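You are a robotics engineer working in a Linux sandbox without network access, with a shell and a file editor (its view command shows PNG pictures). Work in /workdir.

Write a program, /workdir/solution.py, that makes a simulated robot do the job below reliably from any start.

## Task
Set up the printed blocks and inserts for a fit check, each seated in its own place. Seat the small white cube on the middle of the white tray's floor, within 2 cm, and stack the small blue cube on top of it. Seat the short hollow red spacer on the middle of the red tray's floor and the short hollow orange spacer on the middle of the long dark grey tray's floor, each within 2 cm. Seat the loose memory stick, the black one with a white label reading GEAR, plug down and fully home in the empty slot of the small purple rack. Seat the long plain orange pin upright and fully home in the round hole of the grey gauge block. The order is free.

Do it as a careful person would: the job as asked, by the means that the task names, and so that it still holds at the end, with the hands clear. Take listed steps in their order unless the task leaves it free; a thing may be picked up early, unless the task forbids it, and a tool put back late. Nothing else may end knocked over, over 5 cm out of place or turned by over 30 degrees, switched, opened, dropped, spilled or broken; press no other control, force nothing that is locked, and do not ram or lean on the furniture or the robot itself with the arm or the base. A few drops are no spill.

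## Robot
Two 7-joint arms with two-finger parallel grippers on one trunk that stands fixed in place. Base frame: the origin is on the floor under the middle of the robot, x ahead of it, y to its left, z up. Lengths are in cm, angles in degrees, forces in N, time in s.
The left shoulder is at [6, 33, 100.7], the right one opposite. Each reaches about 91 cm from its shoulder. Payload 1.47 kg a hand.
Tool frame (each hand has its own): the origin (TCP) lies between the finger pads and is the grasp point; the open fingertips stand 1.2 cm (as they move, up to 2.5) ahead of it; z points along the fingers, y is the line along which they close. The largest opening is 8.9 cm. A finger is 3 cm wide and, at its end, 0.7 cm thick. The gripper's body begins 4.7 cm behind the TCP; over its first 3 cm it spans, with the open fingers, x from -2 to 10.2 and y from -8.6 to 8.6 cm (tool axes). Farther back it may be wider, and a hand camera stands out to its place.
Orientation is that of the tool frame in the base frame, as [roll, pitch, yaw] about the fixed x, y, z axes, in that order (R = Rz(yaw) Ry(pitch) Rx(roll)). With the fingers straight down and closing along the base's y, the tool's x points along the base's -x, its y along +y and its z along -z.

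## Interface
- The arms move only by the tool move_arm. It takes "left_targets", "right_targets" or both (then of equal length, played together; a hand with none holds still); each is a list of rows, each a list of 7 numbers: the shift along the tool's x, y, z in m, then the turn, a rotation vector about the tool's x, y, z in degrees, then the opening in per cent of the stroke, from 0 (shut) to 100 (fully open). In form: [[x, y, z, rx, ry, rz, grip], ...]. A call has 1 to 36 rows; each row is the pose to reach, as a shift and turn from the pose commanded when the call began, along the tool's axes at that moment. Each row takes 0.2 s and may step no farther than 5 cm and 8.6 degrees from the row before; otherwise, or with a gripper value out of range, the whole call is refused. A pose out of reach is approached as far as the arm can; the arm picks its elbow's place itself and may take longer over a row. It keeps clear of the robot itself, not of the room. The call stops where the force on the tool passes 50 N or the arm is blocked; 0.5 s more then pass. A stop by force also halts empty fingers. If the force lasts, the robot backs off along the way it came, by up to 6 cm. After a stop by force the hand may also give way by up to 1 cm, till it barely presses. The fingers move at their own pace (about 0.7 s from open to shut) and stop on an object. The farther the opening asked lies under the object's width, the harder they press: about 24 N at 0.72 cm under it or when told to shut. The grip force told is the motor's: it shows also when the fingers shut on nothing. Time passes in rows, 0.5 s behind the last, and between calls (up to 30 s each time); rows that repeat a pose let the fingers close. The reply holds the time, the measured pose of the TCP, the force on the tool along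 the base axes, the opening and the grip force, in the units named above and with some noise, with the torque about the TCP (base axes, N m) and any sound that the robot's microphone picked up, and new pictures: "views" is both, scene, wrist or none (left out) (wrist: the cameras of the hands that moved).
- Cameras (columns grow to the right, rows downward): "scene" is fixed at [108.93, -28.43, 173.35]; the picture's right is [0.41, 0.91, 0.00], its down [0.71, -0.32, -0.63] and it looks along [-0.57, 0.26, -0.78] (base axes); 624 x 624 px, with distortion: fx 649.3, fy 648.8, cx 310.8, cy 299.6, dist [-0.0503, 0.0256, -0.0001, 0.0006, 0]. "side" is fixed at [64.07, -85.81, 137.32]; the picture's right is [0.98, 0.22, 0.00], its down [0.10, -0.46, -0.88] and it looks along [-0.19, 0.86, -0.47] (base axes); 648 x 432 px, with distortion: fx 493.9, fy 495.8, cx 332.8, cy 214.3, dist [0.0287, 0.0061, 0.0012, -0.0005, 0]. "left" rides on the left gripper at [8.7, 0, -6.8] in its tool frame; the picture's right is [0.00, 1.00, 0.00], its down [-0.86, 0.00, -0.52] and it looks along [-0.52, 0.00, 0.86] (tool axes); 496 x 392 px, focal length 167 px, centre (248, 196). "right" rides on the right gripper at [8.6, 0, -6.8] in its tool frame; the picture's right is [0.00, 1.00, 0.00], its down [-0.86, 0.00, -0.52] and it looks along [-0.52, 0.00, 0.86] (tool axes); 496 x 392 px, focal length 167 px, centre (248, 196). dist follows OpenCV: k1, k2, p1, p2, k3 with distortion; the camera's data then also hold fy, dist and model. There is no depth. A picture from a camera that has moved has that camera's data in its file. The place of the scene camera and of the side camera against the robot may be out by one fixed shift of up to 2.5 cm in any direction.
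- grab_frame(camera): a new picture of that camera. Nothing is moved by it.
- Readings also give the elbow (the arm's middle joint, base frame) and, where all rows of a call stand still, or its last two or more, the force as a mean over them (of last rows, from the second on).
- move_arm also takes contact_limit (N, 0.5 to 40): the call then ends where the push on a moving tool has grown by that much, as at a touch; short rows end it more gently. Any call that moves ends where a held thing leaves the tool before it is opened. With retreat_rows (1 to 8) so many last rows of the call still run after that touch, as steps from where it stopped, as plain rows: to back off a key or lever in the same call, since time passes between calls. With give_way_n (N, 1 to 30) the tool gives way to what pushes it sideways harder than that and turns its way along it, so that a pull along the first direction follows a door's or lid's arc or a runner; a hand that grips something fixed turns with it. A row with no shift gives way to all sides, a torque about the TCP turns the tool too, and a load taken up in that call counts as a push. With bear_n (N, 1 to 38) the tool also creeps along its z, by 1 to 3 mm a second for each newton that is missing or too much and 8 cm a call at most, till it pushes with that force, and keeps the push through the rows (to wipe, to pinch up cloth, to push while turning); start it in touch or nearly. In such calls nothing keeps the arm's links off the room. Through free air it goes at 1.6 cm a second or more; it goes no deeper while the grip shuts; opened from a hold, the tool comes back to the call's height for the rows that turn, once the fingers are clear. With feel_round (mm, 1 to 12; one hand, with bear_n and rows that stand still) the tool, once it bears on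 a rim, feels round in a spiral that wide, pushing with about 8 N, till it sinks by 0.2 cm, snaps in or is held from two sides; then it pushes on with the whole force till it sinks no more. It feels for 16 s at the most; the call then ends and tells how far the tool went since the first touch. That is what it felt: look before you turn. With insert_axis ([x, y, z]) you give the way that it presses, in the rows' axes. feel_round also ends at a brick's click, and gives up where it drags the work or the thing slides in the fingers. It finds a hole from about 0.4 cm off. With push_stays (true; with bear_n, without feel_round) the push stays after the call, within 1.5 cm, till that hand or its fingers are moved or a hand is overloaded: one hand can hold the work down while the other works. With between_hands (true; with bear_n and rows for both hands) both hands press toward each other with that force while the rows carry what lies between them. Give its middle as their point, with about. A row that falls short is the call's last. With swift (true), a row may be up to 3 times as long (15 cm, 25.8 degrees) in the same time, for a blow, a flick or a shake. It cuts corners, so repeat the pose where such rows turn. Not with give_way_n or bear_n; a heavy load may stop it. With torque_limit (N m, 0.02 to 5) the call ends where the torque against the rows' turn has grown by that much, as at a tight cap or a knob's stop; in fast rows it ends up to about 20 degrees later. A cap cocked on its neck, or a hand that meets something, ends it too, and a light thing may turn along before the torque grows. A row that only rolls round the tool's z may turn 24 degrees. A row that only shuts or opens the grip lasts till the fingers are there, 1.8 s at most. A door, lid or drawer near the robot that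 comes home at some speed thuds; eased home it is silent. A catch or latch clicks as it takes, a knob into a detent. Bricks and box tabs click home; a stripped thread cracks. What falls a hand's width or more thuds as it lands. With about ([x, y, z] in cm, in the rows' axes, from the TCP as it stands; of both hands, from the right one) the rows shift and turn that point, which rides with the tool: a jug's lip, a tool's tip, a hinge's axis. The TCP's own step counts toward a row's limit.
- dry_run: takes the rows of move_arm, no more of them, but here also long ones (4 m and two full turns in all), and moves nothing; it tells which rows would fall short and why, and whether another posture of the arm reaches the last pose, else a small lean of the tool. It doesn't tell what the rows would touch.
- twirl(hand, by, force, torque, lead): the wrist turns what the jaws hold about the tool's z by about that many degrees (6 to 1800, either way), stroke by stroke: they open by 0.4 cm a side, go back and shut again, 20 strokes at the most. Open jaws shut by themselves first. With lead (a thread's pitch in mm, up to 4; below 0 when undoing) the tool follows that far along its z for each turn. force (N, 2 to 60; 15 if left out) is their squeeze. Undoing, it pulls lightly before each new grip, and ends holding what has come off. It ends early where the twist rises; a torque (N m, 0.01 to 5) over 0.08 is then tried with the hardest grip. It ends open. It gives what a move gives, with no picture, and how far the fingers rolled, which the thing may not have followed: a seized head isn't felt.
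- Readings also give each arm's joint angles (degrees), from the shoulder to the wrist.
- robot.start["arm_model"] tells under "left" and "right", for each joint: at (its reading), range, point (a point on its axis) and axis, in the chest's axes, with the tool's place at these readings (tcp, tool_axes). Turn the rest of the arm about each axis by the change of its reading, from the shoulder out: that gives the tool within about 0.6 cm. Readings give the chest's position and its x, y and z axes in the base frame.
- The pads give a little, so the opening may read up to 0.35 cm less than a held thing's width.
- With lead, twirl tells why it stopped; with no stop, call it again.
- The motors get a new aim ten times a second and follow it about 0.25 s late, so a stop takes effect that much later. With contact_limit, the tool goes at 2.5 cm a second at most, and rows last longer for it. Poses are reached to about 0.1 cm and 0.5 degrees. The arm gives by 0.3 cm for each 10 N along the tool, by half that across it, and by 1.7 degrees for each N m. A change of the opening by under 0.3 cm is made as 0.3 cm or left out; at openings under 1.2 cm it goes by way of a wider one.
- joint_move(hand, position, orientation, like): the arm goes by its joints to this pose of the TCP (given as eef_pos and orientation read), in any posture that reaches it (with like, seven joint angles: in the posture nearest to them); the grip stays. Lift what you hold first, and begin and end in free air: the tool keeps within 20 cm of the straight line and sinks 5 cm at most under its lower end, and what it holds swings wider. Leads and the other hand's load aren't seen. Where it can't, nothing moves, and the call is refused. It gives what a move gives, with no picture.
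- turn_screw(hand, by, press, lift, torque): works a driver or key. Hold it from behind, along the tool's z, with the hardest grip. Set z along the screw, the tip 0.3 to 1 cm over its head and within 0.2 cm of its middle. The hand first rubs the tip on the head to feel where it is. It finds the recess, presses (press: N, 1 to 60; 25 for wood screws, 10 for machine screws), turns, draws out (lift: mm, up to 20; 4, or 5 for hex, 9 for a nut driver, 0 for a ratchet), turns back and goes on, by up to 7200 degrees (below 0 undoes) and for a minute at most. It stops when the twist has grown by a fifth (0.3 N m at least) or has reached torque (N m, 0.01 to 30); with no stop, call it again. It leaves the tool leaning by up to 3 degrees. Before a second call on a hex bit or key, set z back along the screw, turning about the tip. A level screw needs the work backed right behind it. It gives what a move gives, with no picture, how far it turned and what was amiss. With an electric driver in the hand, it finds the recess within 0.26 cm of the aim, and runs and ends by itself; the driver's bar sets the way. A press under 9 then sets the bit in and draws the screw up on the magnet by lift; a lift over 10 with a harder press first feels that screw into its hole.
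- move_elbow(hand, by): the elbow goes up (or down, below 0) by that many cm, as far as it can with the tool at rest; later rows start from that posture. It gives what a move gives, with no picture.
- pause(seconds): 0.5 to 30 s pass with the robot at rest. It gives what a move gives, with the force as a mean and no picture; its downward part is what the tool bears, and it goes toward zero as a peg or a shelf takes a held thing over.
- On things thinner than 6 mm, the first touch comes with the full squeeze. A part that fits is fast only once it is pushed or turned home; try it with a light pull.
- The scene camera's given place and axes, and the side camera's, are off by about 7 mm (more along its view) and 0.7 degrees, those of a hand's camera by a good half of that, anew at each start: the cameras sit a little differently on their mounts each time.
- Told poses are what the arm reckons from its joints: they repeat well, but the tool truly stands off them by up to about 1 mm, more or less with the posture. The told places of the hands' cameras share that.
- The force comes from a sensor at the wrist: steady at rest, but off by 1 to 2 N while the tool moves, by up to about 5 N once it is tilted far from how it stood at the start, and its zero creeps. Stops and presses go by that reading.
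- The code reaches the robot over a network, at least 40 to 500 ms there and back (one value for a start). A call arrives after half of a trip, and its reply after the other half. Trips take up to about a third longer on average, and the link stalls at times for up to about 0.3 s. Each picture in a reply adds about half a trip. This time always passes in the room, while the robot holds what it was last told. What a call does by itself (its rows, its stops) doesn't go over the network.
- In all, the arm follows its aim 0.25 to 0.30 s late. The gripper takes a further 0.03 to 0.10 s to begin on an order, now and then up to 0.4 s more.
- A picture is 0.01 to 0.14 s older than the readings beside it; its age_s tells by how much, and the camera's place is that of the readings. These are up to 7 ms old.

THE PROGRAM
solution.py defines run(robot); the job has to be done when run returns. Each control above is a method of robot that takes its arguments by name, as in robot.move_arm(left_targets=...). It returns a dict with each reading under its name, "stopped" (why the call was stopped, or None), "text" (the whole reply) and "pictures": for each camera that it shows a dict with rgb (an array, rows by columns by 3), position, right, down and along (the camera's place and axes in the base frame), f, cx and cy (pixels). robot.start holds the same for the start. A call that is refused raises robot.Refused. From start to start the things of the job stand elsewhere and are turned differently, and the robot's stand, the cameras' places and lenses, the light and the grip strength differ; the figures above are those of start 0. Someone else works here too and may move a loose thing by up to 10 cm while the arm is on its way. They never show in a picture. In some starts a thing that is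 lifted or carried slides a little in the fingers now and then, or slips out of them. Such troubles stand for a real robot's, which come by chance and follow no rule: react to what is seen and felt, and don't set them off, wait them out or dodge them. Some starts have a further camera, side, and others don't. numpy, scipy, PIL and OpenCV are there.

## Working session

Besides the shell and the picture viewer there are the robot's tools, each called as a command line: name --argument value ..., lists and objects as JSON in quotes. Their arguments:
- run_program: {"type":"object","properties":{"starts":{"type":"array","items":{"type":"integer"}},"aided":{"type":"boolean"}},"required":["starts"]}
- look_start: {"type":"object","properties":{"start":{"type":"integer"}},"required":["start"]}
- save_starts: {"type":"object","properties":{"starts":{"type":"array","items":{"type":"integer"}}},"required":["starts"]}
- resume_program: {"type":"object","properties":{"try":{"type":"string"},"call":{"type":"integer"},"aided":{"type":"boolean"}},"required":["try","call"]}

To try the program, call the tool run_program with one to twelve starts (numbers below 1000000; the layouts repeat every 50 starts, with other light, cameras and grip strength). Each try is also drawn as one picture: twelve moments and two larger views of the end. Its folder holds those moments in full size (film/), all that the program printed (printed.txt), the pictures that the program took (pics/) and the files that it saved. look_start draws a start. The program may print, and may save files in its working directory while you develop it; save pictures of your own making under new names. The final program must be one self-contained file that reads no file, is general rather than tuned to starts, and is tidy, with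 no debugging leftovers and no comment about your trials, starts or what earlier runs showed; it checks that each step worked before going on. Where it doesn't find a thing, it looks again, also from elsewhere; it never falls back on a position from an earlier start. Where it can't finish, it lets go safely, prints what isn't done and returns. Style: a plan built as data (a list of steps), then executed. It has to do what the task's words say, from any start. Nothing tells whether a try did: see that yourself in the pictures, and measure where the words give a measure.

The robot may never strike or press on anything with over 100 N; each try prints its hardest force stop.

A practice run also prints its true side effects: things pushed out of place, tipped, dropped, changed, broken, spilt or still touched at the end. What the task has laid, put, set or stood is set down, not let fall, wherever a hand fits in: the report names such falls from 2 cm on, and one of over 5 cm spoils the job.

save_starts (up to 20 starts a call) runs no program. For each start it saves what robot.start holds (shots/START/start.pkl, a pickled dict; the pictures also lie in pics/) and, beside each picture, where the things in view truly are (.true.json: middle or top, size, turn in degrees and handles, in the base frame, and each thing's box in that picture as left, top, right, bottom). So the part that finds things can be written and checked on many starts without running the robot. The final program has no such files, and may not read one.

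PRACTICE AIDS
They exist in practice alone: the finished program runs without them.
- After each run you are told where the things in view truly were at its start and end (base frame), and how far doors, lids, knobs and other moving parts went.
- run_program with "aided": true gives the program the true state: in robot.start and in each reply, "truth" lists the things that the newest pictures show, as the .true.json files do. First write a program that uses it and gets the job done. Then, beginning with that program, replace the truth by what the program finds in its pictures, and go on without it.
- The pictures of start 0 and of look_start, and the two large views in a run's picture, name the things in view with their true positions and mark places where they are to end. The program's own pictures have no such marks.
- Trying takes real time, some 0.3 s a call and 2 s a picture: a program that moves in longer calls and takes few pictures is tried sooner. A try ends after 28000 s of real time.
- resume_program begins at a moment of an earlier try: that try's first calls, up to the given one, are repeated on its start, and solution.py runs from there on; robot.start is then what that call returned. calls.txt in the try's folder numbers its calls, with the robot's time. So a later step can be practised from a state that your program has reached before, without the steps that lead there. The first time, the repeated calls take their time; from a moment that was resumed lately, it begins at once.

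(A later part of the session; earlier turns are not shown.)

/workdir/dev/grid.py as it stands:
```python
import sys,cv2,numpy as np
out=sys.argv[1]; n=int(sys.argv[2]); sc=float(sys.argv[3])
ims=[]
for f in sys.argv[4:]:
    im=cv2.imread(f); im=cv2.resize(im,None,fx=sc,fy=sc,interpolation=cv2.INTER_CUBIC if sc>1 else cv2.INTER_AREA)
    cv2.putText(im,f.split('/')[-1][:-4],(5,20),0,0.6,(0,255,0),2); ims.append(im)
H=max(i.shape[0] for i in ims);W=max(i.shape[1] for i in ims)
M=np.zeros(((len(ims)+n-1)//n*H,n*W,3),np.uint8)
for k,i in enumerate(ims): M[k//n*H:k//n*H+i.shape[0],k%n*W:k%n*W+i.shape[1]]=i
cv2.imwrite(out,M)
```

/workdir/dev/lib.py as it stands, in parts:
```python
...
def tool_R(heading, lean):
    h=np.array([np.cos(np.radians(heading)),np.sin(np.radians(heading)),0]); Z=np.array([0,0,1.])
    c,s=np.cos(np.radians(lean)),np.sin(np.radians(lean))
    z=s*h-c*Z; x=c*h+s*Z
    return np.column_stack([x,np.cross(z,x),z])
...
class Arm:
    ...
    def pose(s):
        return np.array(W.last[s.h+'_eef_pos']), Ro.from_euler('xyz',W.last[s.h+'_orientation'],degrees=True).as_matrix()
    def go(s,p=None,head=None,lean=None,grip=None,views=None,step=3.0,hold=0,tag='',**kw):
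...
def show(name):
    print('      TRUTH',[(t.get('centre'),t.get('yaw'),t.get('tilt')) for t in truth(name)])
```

```bash
cd /workdir; cut -c1-420 runs/003_start0/printed.txt | head -62; ls runs/003_start0/pics | grep right.png | tr '\n' ' '
```

```text
1  left go [ 35.  45. 122.] -180 0 err [ 0.05 -0.02 -0.02] [0.1 0.  0.1] stop None w 8.88 0.0 F [0.0, -0.4, 0.2] j [45.2, -36.0, -37.0, 95.7, -22.4, 112.7, -175.4] t 3.2 3.2
2  right go [ 45. -20. 118.] 90 0 err [ 0.02 -0.01  0.  ] [ 0.  -0.3  0.1] stop None w 8.88 0.0 F [0.0, 0.3, 0.2] j [49.4, -10.2, -26.4, 91.2, -4.8, 98.0, -67.3] t 6.4 3.1
3  right go [ 42.  -5. 112.] 0 50 err [ 0.   -0.03 -0.04] [ 0.2  0.  -0. ] stop None w 8.88 0.0 F [-0.4, 0.5, 0.3] j [12.6, -34.2, 30.9, 137.2, -26.6, 37.6, 60.7] t 10.1 4.0
4  right go [ 42.  -5. 112.] 0 50 err [-0.01 -0.01 -0.04] [ 0.18 -0.   -0.06] stop None w 8.88 0.1 F [-0.2, -0.3, 0.6] j [12.7, -34.2, 30.8, 137.3, -26.6, 37.5, 60.7] t 11.8 1.5
5  right go [ 42.  -5. 112.] 0 50 err [-0.01 -0.01 -0.04] [ 0.18 -0.   -0.06] stop None w 8.88 0.0 F [0.3, -0.3, 0.5] j [12.7, -34.2, 30.8, 137.3, -26.6, 37.5, 60.7] t 13.5 1.7
6  right go [ 46.85   2.   100.38] 0 50 err [-0.02  0.03  0.04] [-0.18 -0.2   0.06] stop None w 3.16 0.1 F [0.4, 0.0, 0.9] j [-11.7, -8.8, 59.4, 129.7, -58.6, 33.7, 94.4] t 15.5 3.0
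7  right go [46.85  2.   97.38] 0 50 err [-0.04  0.06 -0.02] [-0.18 -0.2   0.06] stop None w 3.16 0.0 F [0.5, 0.3, 0.3] j [-13.9, -3.0, 63.1, 130.2, -69.0, 36.0, 103.5] t 16.9 1.2
8  right go [46.85  2.   95.98] 0 50 err [-0.02  0.03  0.21] [-0.18 -0.2   0.06] stop stopped in row 28 (right hand): the force on the tool changed by as much as was asked; the commanded pose now lies on the row's line, as far along as the tool got w 3.16 0.1 F [0.3, -0.5, 1.2] j [-13.7, -0.3, 63.6, 130.4, -72.9, 37.6, 106.6] t 23.3 6.8
      {'stopped in row 28 (right hand)': "the force on the tool changed by as much as was asked; the commanded pose now lies on the row's line, as far along as the tool got"}
      TRUTH [([49.1, 2.0, 93.9], -90.0, 90), ([50.0, -21.7, 93.0], -90.0, 0)]
9  right go [46.83  2.03 96.34] 0 50 err [-0.05 -0.08 -0.01] [ 0.1  0.1 -0. ] stop None w 3.16 0.0 F [-0.2, -0.3, 0.2] j [-13.8, -1.2, 63.4, 130.8, -73.0, 36.7, 106.8] t 24.7 2.1
10  right go [46.83  2.03 96.34] 0 50 err [0.01 0.   0.01] [ 0.1  0.1 -0. ] stop None w 1.8 23.4 F [0.1, 0.2, 0.5] j [-13.8, -0.8, 63.5, 130.6, -73.1, 37.0, 106.8] t 26.5 3.2
      TRUTH [([49.2, 2.1, 93.9], -91.0, 90), ([50.0, -21.7, 93.0], -90.0, 0)]
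tip in hand [1.24 0.04 5.3 ]
11  right go [ 46.84   2.03 104.35] 0 50 err [-0.08  0.03  0.04] [ 0.1  0.1 -0. ] stop None w 1.8 23.6 F [0.8, 0.2, 0.9] j [-7.6, -13.8, 54.3, 128.2, -48.4, 33.7, 84.5] t 28.3 3.4
      TRUTH [([49.1, 2.1, 101.9], -91.0, 90), ([50.0, -21.7, 93.0], -90.0, 0)]
12  right go [ 45. -12. 108.] 90 0 err [-0.07 -0.03  0.01] [-0.1  0.  -0.1] stop None w 1.8 23.7 F [0.0, 0.4, 0.0] j [32.9, -7.2, -4.2, 106.3, -0.6, 80.8, -61.3] t 32.2 6.1
      TRUTH [([44.9, -12.4, 104.6], -1.0, 40), ([50.0, -21.7, 93.0], -90.0, 0)]
13  right go [ 47.54 -18.34 103.26] 180 -40 err [-0.01 -0.01 -0.07] [-0.12 -0.3  -0.38] stop None w 1.8 24.0 F [0.5, 0.2, 0.7] j [35.1, -30.6, -11.5, 148.3, -43.6, 30.3, -125.1] t 36.2 6.4
      TRUTH [([50.0, -18.3, 100.9], 90.0, 1), ([50.0, -21.7, 93.0], -90.0, 0)]
14  right go [ 47.54 -18.34  96.76] 180 -40 err [ 0.06 -0.02 -0.05] [ 0.01 -0.2  -0.23] stop None w 1.8 23.9 F [-0.3, 0.3, 0.7] j [28.0, -23.3, -8.8, 153.0, -55.3, 18.8, -113.3] t 38.0 3.6
      TRUTH [([50.1, -18.3, 94.4], 90.0, 1), ([50.0, -21.7, 93.0], -90.0, 0)]
15  right go [ 47.54 -18.34  94.96] 180 -40 err [ 0.08 -0.03  1.33] [-0.43 -0.6  -0.15] stop stopped in row 15 (right hand): the force on the tool changed by as much as was asked; the commanded pose now lies on the row's line, as far along as the tool got w 1.8 24.0 F [-0.4, -0.3, 1.2] j [27.0, -22.7, -8.5, 153.3, -57.3, 17.3, -111.4] t 42.2 5.0
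      {'stopped in row 15 (right hand)': "the force on the tool changed by as much as was asked; the commanded pose now lies on the row's line, as far along as the tool got"}
      TRUTH [([50.1, -18.2, 94.0], 90.0, 2), ([50.0, -21.7, 93.0], -90.0, 0)]
16  right go [ 47.62 -18.37  96.29] 180 -40 err [-0.1   0.03 -0.02] [0.16 0.1  0.08] stop None w 2.48 0.1 F [0.0, -0.1, 0.1] j [27.7, -22.7, -8.5, 153.1, -55.8, 18.6, -112.2] t 43.9 2.9
      TRUTH [([46.5, -18.9, 91.1], 87.0, 106), ([50.0, -21.7, 93.0], -90.0, 0)]
17  right go [ 44.62 -18.37  99.29] 180 -40 err [-0.02  0.04 -0.02] [ 0.2  0.6 -0. ] stop None w 2.48 0.0 F [0.3, -0.1, 0.2] j [33.1, -32.9, -9.1, 155.5, -47.3, 27.6, -119.0] t 45.5 2.3
      TRUTH [([46.5, -18.9, 91.1], 87.0, 106), ([50.0, -21.7, 93.0], -90.0, 0)]
18  right go [ 45. -25. 115.] 90 0 err [ 0.15 -0.01  0.05] [0.5 0.1 0.2] stop None w 2.52 0.1 F [0.1, -0.2, 0.0] j [23.4, -12.9, -10.0, 100.0, -2.0, 93.2, -76.2] t 49.5 4.4
      TRUTH [([46.5, -18.9, 91.1], 87.0, 106), ([50.0, -21.7, 93.0], -90.0, 0)]
19  right go [ 40. -45. 120.] 0 0 err [0.03 0.07 0.09] [ 0.1 -0.4  0.1] stop None w 2.48 0.1 F [-0.6, 0.4, -0.4] j [2.0, -17.4, -16.0, 94.7, -4.8, 102.4, -14.2] t 53.0 3.4
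20  left go [ 42.  25. 115.] -90 0 err [ 0.04  0.02 -0.02] [-0.1 -0.1 -0. ] stop None w 8.88 0.0 F [0.1, 0.3, 0.1] j [32.3, -19.6, -15.2, 105.7, -5.1, 93.4, -72.4] t 56.4 2.8
21  left go [ 47.2  12.4 104. ] -30 0 err [0.02 0.   0.03] [ 0.2  0.  -0. ] stop None w 4.88 0.1 F [-0.5, 0.2, 0.2] j [30.1, -3.6, -3.4, 108.9, -0.4, 74.7, -3.2] t 58.9 3.6
22  left go [47.2 12.4 96.1] -30 0 err [0.02 0.02 0.05] [0.1 0.  0.2] stop None w 4.88 0.1 F [-0.1, 0.3, 0.0] j [29.7, -1.3, -3.1, 119.3, -0.2, 61.9, -3.5] t 60.6 1.3
23  left go [47.2 12.4 96.1] -30 0 err [-0.01  0.06 -0.03] [0.1 0.  0.2] stop None w 2.4 23.9 F [-0.4, 0.3, -0.2] j [29.7, -1.3, -3.1, 119.5, -0.2, 61.7, -3.5] t 62.6 3.0
      TRUTH [([47.2, 12.4, 93.0], -103.0, 0)]
24  left go [ 47.2  12.4 102. ] -30 0 err [ 0.    0.07 -0.05] [0.1 0.  0.2] stop None w 2.4 23.9 F [-0.3, 0.2, -0.2] j [29.4, -3.4, -2.8, 112.1, -0.3, 71.3, -3.4] t 64.2 3.4
      TRUTH [([47.2, 12.4, 98.9], -103.0, 0)]
25  left go [ 50.15   3.1  100.2 ] -30 0 err [-0.01  0.01 -0.01] [0.1 0.  0.2] stop None w 2.4 23.7 F [-0.2, 0.7, 0.1] j [33.0, 11.1, 1.3, 97.6, -0.4, 71.4, 4.3] t 66.2 3.4
      TRUTH [([50.2, 3.1, 97.1], -103.0, 0)]
26  left go [50.15  3.1  98.8 ] -30 0 err [-0.03  0.03  0.75] [0.1 0.  0.2] stop stopped in row 19 (left hand): the force on the tool changed by as much as was asked; the commanded pose now lies on the row's line, as far along as the tool got w 2.4 24.0 F [-0.1, 0.2, 0.9] j [33.0, 11.1, 1.3, 98.5, -0.4, 70.4, 4.3] t 71.0 7.2
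      {'stopped in row 19 (left hand)': "the force on the tool changed by as much as was asked; the commanded pose now lies on the row's line, as far along as the tool got"}
      TRUTH [([50.1, 3.1, 96.5], -103.0, 0)]
27  left go [50.12  3.13 99.55] -30 0 err [-0.2  -0.04 -2.99] [ 0.2 -0.1 -0.4] stop stopped in row 3 (left hand): it sank and bears again, or is held from two sides; the commanded pose is now the measured one w 2.4 23.8 F [-0.4, 0.8, 1.0] j [32.9, 11.9, 1.6, 102.5, -0.5, 65.8, 5.0] t 76.5 9.9
      {'the left tool went since the first touch': [-0.24, 0.01, -2.99], 'stopped in row 3 (left hand)': 'it sank and bears again, or is held from two sides; the commanded pose is now the measured one'}
      TRUTH [([49.9, 3.1, 93.5], -102.0, 0)]
      TRUTH [([49.9, 3.1, 91.7], -90.0, 0)]
time: 76.5
left_eef_pos: [49.92, 3.09, 96.56]
left_orientation: [-179.8, 0.1, -29.6]
left_ft_force: [-0.4, 0.8, 1.0]
left_mean force: [-0.91, 1.03, 5.02]
left_torque: [-0.06, -0.02, 0.01]
left_grip_width: 2.4
left_grasp_force: 23.8
left_joint angles: [32.9, 11.9, 1.6, 102.5, -0.5, 65.8, 5.0]
left_elbow: [15.31, 26.78, 128.31]
right_eef_pos: [40.05, -44.9, 120.1]
right_orientation: [-180.0, 0.4, 0.1]
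right_ft_force: [-0.1, -0.2, 0.1]
right_mean force: [-0.36, -0.19, 0.11]
000_right.png 008_right.png 010_right.png 012_right.png 013_right.png 014_right.png 015_right.png 016_right.png 017_right.png 018_right.png 019_right.png 020_right.png 
```

```bash
cd /workdir; P=runs/003_start0/pics; python3 dev/grid.py dev/g.png 2 2 $P/010_right.png $P/012_right.png $P/015_right.png $P/017_right.png; python3 dev/grid.py dev/g2.png 2 2 $P/025_left.png $P/027_left.png $P/029_left.png $P/016_right.png; ls $P | grep left.png
```

```text
000_left.png
024_left.png
026_left.png
027_left.png
028_left.png
029_left.png
030_left.png
031_left.png
032_left.png[ WARN:0@0.007] global loadsave.cpp:275 findDecoder imread_('runs/003_start0/pics/025_left.png'): can't open/read file: check file path/integrity
Traceback (most recent call last):
  File "/workdir/dev/grid.py", line 5, in <module>
    im=cv2.imread(f); im=cv2.resize(im,None,fx=sc,fy=sc,interpolation=cv2.INTER_CUBIC if sc>1 else cv2.INTER_AREA)
                         ~~~~~~~~~~^^^^^^^^^^^^^^^^^^^^^^^^^^^^^^^^^^^^^^^^^^^^^^^^^^^^^^^^^^^^^^^^^^^^^^^^^^^^^^^
cv2.error: OpenCV(4.12.0) /io/opencv/modules/imgproc/src/resize.cpp:4208: error: (-215:Assertion failed) !ssize.empty() in function 'resize'
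```

View /workdir/dev/g.png

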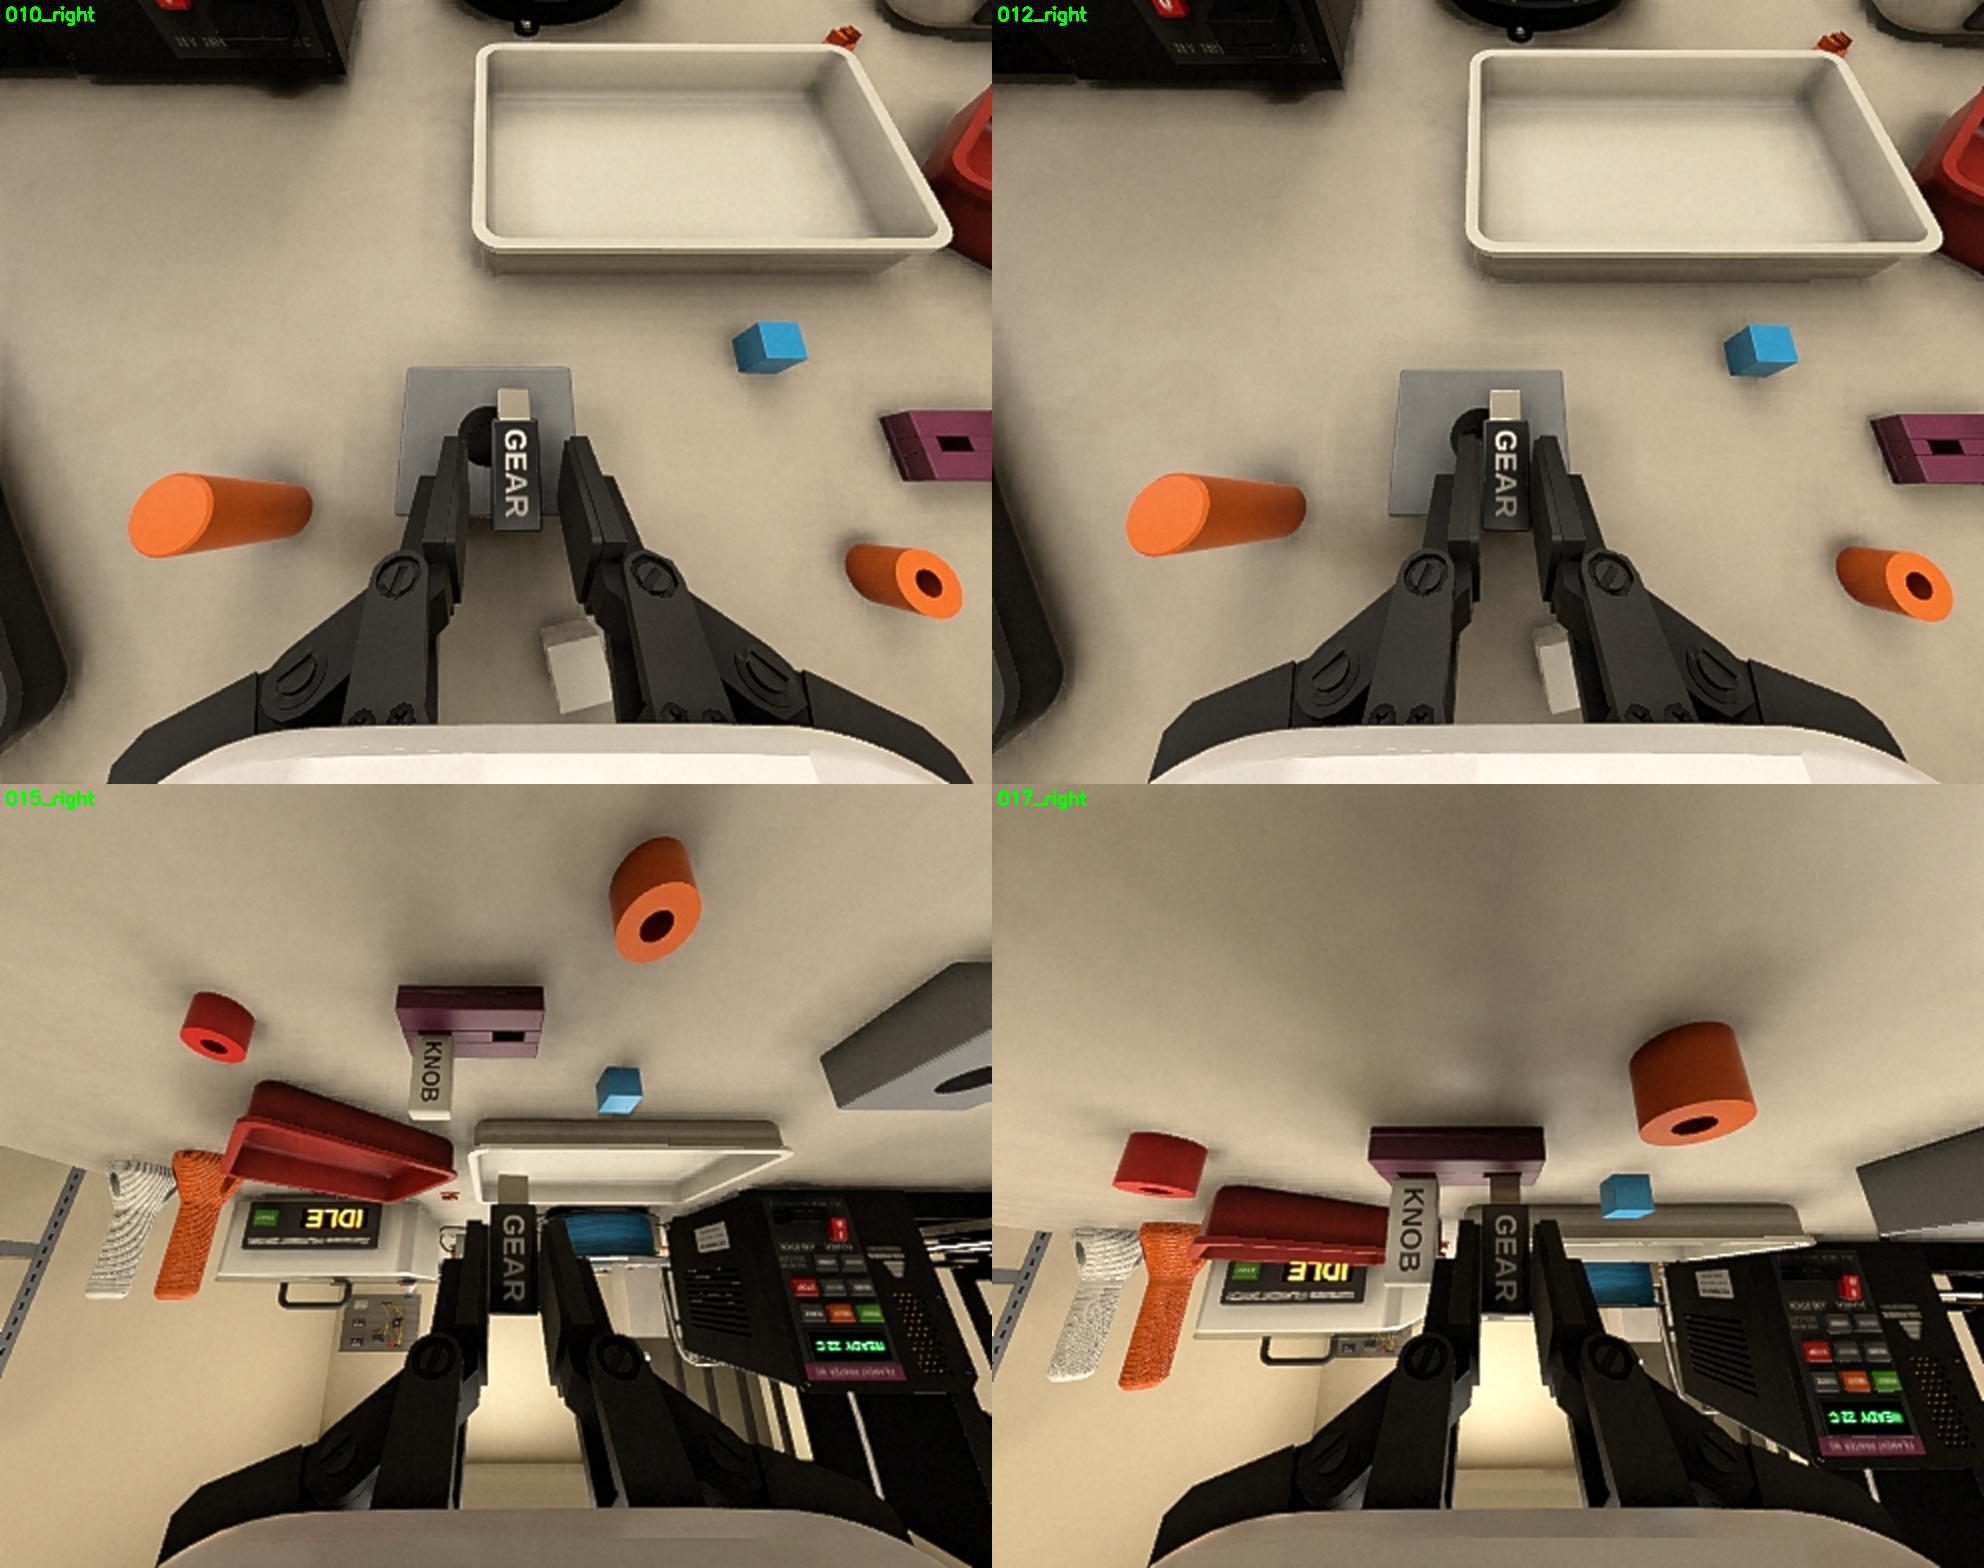

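View /workdir/dev/g2.png

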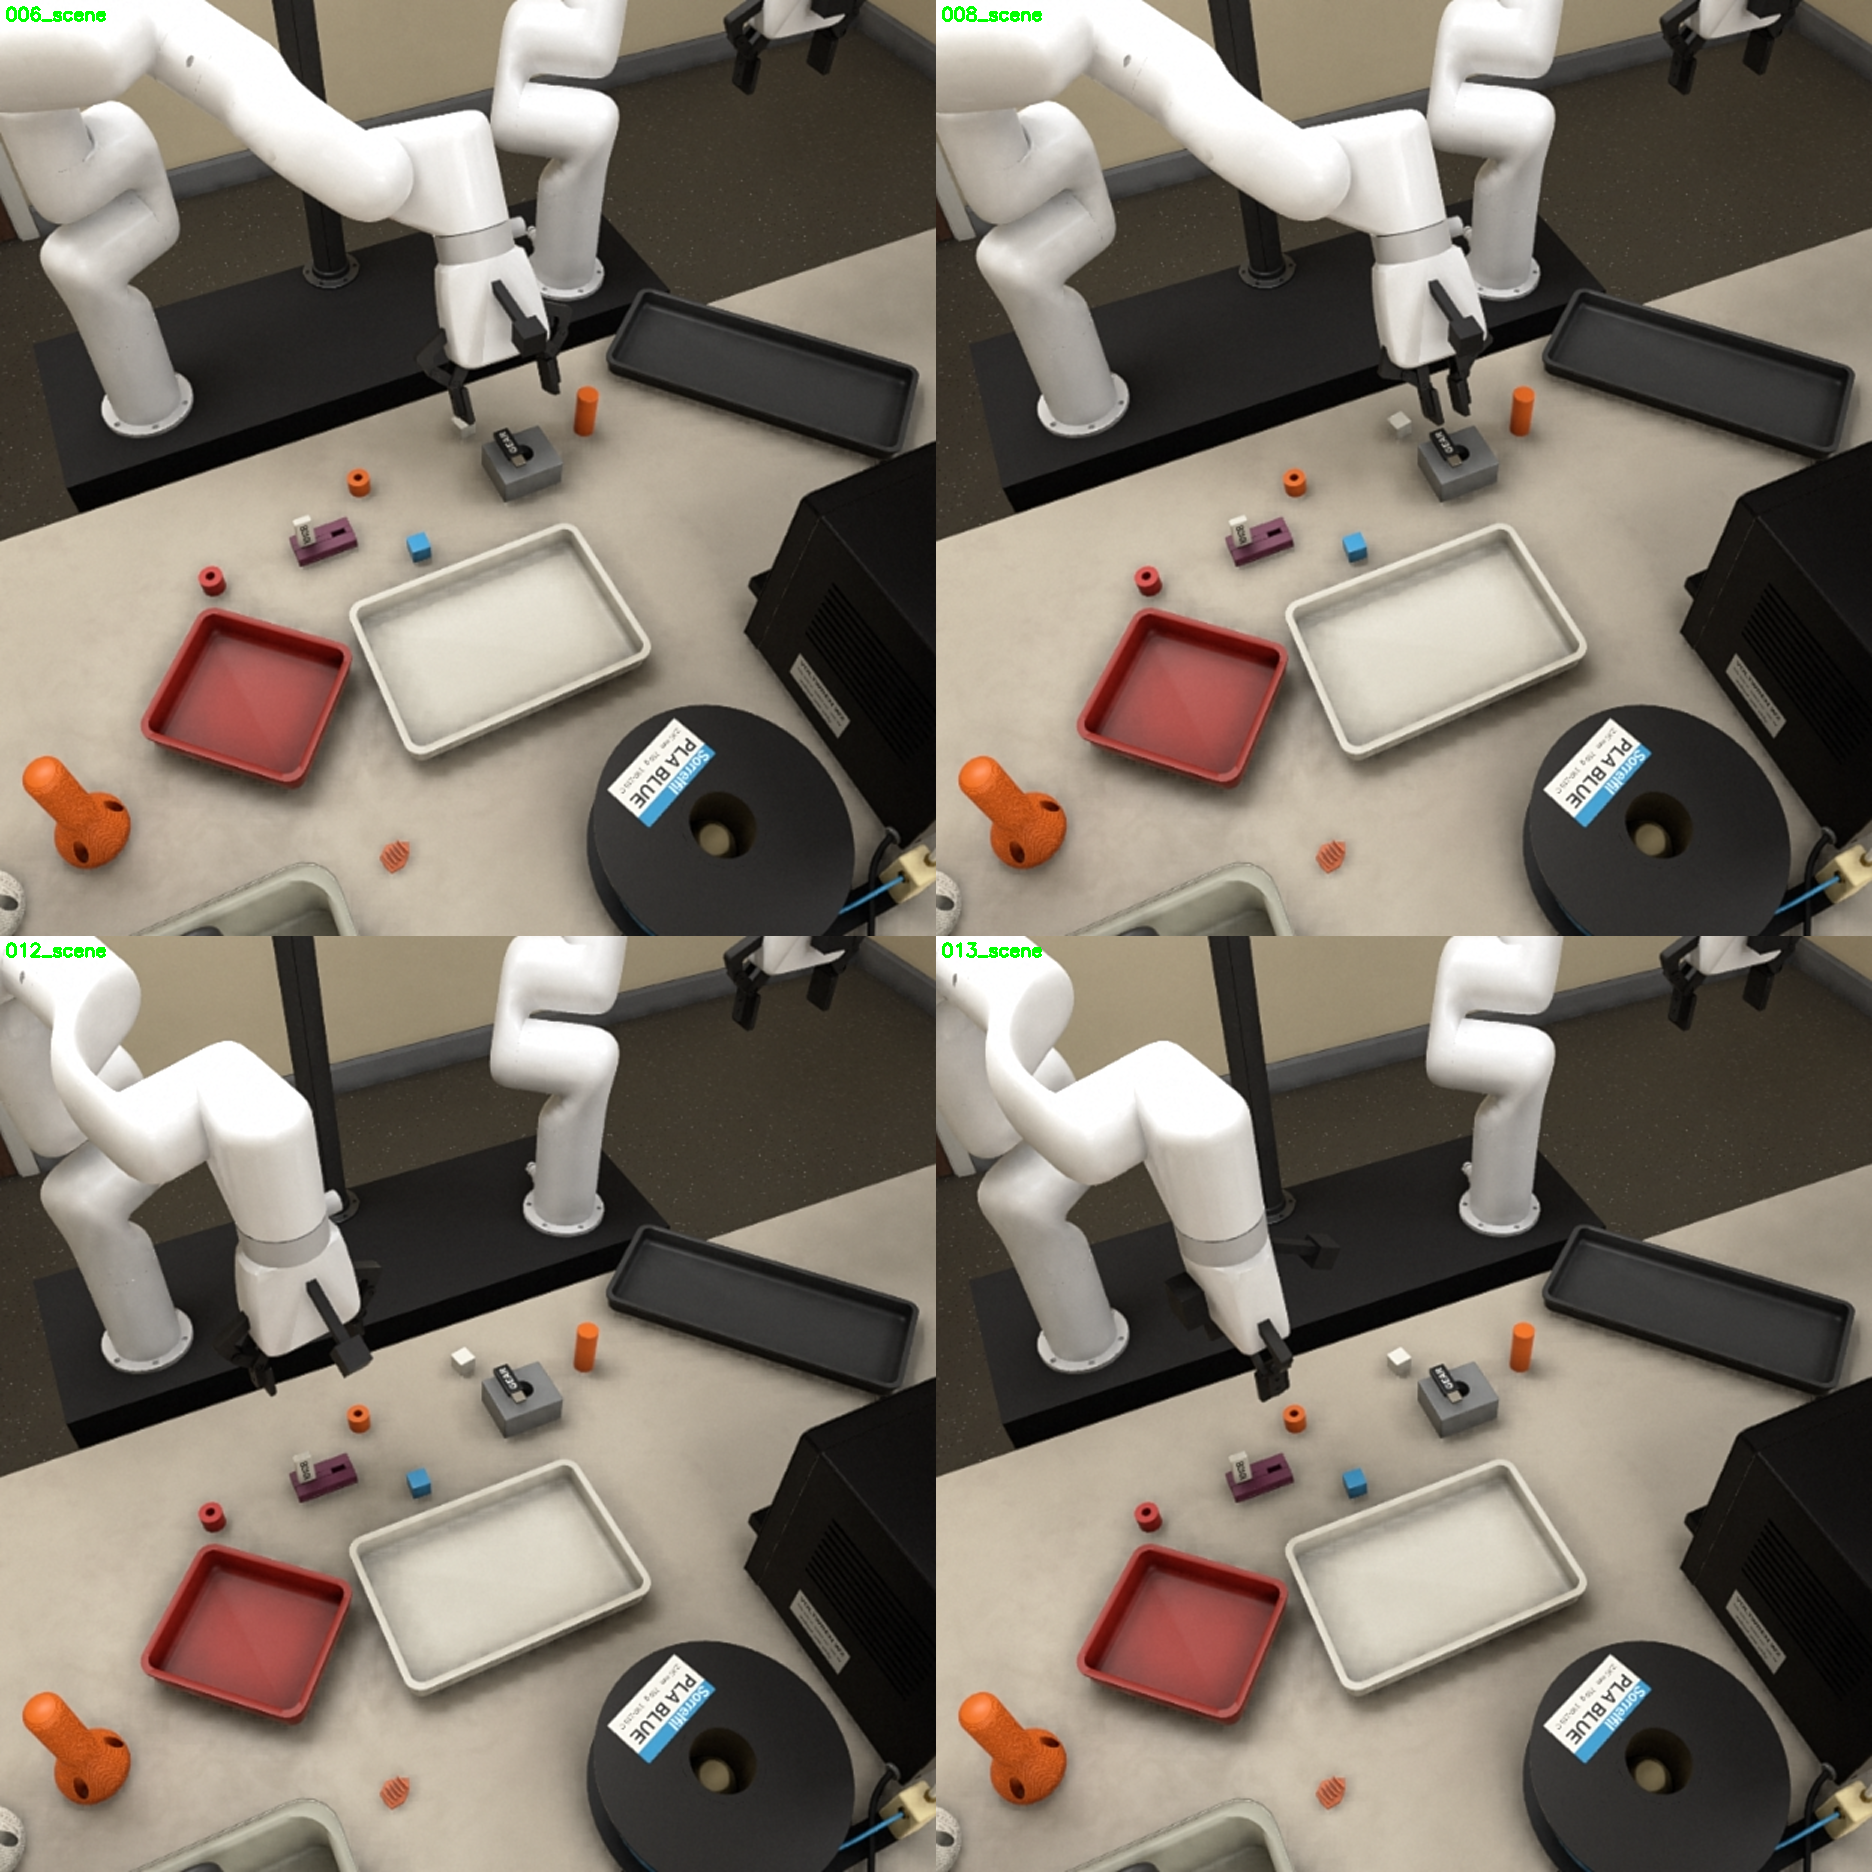

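```bash
cd /workdir; P=runs/003_start0/pics; python3 dev/grid.py dev/g2.png 2 2 $P/026_left.png $P/028_left.png $P/030_left.png $P/032_left.png
cat > solution.py <<'E'
import sys; sys.path.insert(0,'/workdir/dev')
from lib import *
def run(robot):
    R=Arm(robot,'right'); R.head,R.lean,R.grip=180,-40,0
    R.cp=np.array([47.54,-18.34,96.76]); R.cR=tool_R(180,-40)
    base=R.cp.copy()-[0,0,0.25]
    for dx,dy in [(-0.1,-0.1),(-0.2,-0.1),(-0.3,-0.1),(-0.4,-0.1),(0,-0.1),(0.1,-0.1),(-0.15,0),(-0.15,0.1),(-0.15,-0.2),(-0.15,-0.3)]:
        R.go(base+[dx,dy,0])
        R.go(base+[dx,dy,-1.6],step=0.08,contact_limit=4,views='wrist',tag=f'PROBE {dx} {dy}'); show('memory stick'); show('stick rack')
        q,_=R.pose()
        R.go([q[0],q[1],base[2]],step=0.3)
E
```

```text
(no output)
```

resume_program --try "003_start0" --call 14 --aided true

```text
start 0: the program ran to its end; ended at 93 s after 30 calls; force stops 0; side effects: stick gear is still touched; picture: runs/004_start0/film.png
truly, at the start (base frame, cm): printed test cube middle [41.7, -0.3, 91.0], turned 11.0 degrees; finished parts tray top [68.0, -8.5, 90.3], turned -90.0 degrees; printed test cube middle [55.0, -11.3, 91.0], turned 88.0 degrees; printed spacer middle [50.1, -31.9, 91.0], turned 135.0 degrees; scrap tray top [64.4, -31.9, 90.3], turned -132.0 degrees; printed spacer middle [44.5, -14.0, 91.0], turned -17.0 degrees; small prints tray top [48.9, 35.3, 90.3], turned -140.0 degrees; memory stick middle [49.1, 2.0, 93.9], turned -90.0 degrees; left rack slot top [50.0, -18.3, 90.4], turned -90.0 degrees; printed test pin middle [47.2, 12.4, 93.0], turned -103.0 degrees; gauge bore top [50.0, 3.0, 90.5], turned -90.0 degrees; bore gauge middle [50.0, 3.0, 91.7], turned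 -90.0 degrees; memory stick middle [50.0, -21.7, 93.0], turned -90.0 degrees; stick rack middle [50.0, -20.0, 90.7], turned -90.0 degrees; small prints tray middle [48.9, 35.3, 91.2], turned -140.0 degrees; printer purge button middle [76.9, 16.5, 105.2], slid to -0.0 (shut 0.0, open 0.2)
truly, at the end (base frame, cm): printed test cube middle [41.7, -0.3, 91.0], turned 11.0 degrees; finished parts tray top [68.0, -8.5, 90.3], turned -90.0 degrees; printed test cube middle [55.0, -11.3, 91.0], turned 88.0 degrees; printed spacer middle [50.1, -31.9, 91.0], turned 135.0 degrees; scrap tray top [64.4, -31.9, 90.3], turned -132.0 degrees; printed spacer middle [44.5, -14.0, 91.0], turned -17.0 degrees; small prints tray top [48.9, 35.3, 90.3], turned -140.0 degrees; memory stick middle [49.9, -18.6, 94.2], turned 90.0 degrees; left rack slot top [50.1, -18.3, 90.4], turned -90.0 degrees; printed test pin middle [47.2, 12.4, 93.0], turned -103.0 degrees; gauge bore top [50.0, 3.0, 90.5], turned -90.0 degrees; memory stick middle [50.1, -21.7, 93.0], turned -90.0 degrees; stick rack middle [50.1, -20.0, 90.7], turned -90.0 degrees; bore gauge middle [50.0, 3.0, 91.7], turned -90.0 degrees; scrap tray middle [64.4, -31.9, 91.7], turned -132.0 degrees; finished parts tray middle [68.0, -8.5, 91.5], turned -90.0 degrees
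truly, parts that move: printer purge button slides from 0 (shut) to 2 (open) mm: -0 at the start, -0 to -0 on the way, -0 at the end; printer stop button slides from 0 (shut) to 2 (open) mm: -0 at the start, -0 to -0 on the way, -0 at the end
 tool changed by as much as was asked; the commanded pose now lies on the row's line, as far along as the tool got"}
      TRUTH [([49.8, -18.1, 94.0], 90.0, 1), ([50.0, -21.7, 93.0], -90.0, 0)]
      TRUTH [([50.0, -20.0, 90.7], -90.0, 0)]
24  right go [ 47.36 -18.23  96.51] 180 -40 err [ 0.   -0.03  0.01] [0.06 0.3  0.31] stop None w 1.8 24.2 F [0.2, 0.1, 0.1] j [28.1, -23.4, -8.5, 153.2, -54.4, 19.2, -113.1] t 84.1 1.8
25  right go [ 47.39 -18.54  96.51] 180 -40 err [-0.06 -0.03  0.02] [-0.01  0.2   0.23] stop None w 1.8 23.6 F [0.0, 0.0, 0.4] j [28.0, -23.7, -8.9, 153.5, -54.5, 19.0, -113.6] t 85.1 1.7
26 PROBE -0.15 -0.2 right go [ 47.39 -18.54  94.91] 180 -40 err [-0.04  0.02  1.4 ] [ 0.03 -0.    0.15] stop stopped in row 8 (right hand): the force on the tool changed by as much as was asked; the commanded pose now lies on the row's line, as far along as the tool got w 1.8 24.4 F [-0.4, 0.1, 0.7] j [27.4, -23.4, -8.5, 153.6, -55.7, 18.5, -112.4] t 87.5 4.7
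      {'stopped in row 8 (right hand)': "the force on the tool changed by as much as was asked; the commanded pose now lies on the row's line, as far along as the tool got"}
      TRUTH [([49.8, -18.5, 94.0], 90.0, 1), ([50.1, -21.7, 93.0], -90.0, 0)]
      TRUTH [([50.1, -20.0, 90.7], -90.0, 0)]
27  right go [ 47.35 -18.52  96.51] 180 -40 err [ 0.   -0.01  0.  ] [ 0.09 -0.    0.23] stop None w 1.8 23.6 F [-0.3, 0.2, 0.0] j [27.7, -23.7, -8.7, 153.6, -55.0, 18.9, -113.0] t 88.7 1.6
28  right go [ 47.39 -18.64  96.51] 180 -40 err [ 0.01 -0.02  0.  ] [ 0.09 -0.    0.23] stop None w 1.8 24.4 F [-0.3, 0.0, 0.4] j [27.7, -23.7, -8.9, 153.6, -55.1, 18.7, -113.3] t 89.8 1.7
29 PROBE -0.15 -0.3 right go [ 47.39 -18.64  94.91] 180 -40 err [0.01 0.   1.38] [ 0.13 -0.3   0.15] stop stopped in row 8 (right hand): the force on the tool changed by as much as was asked; the commanded pose now lies on the row's line, as far along as the tool got w 1.8 23.4 F [-0.2, -0.5, 1.2] j [27.0, -23.3, -8.4, 153.7, -56.3, 18.1, -112.1] t 92.1 4.2
      {'stopped in row 8 (right hand)': "the force on the tool changed by as much as was asked; the commanded pose now lies on the row's line, as far along as the tool got"}
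      TRUTH [([49.9, -18.6, 94.0], 90.0, 1), ([50.1, -21.7, 93.0], -90.0, 0)]
      TRUTH [([50.1, -20.0, 90.7], -90.0, 0)]
30  right go [ 47.4  -18.64  96.51] 180 -40 err [ 0.   -0.03  0.01] [-0.04  0.2   0.31] stop None w 1.8 23.7 F [-0.1, -0.2, 0.4] j [28.0, -23.7, -9.2, 153.5, -54.4, 18.8, -113.8] t 93.3 2.0
```

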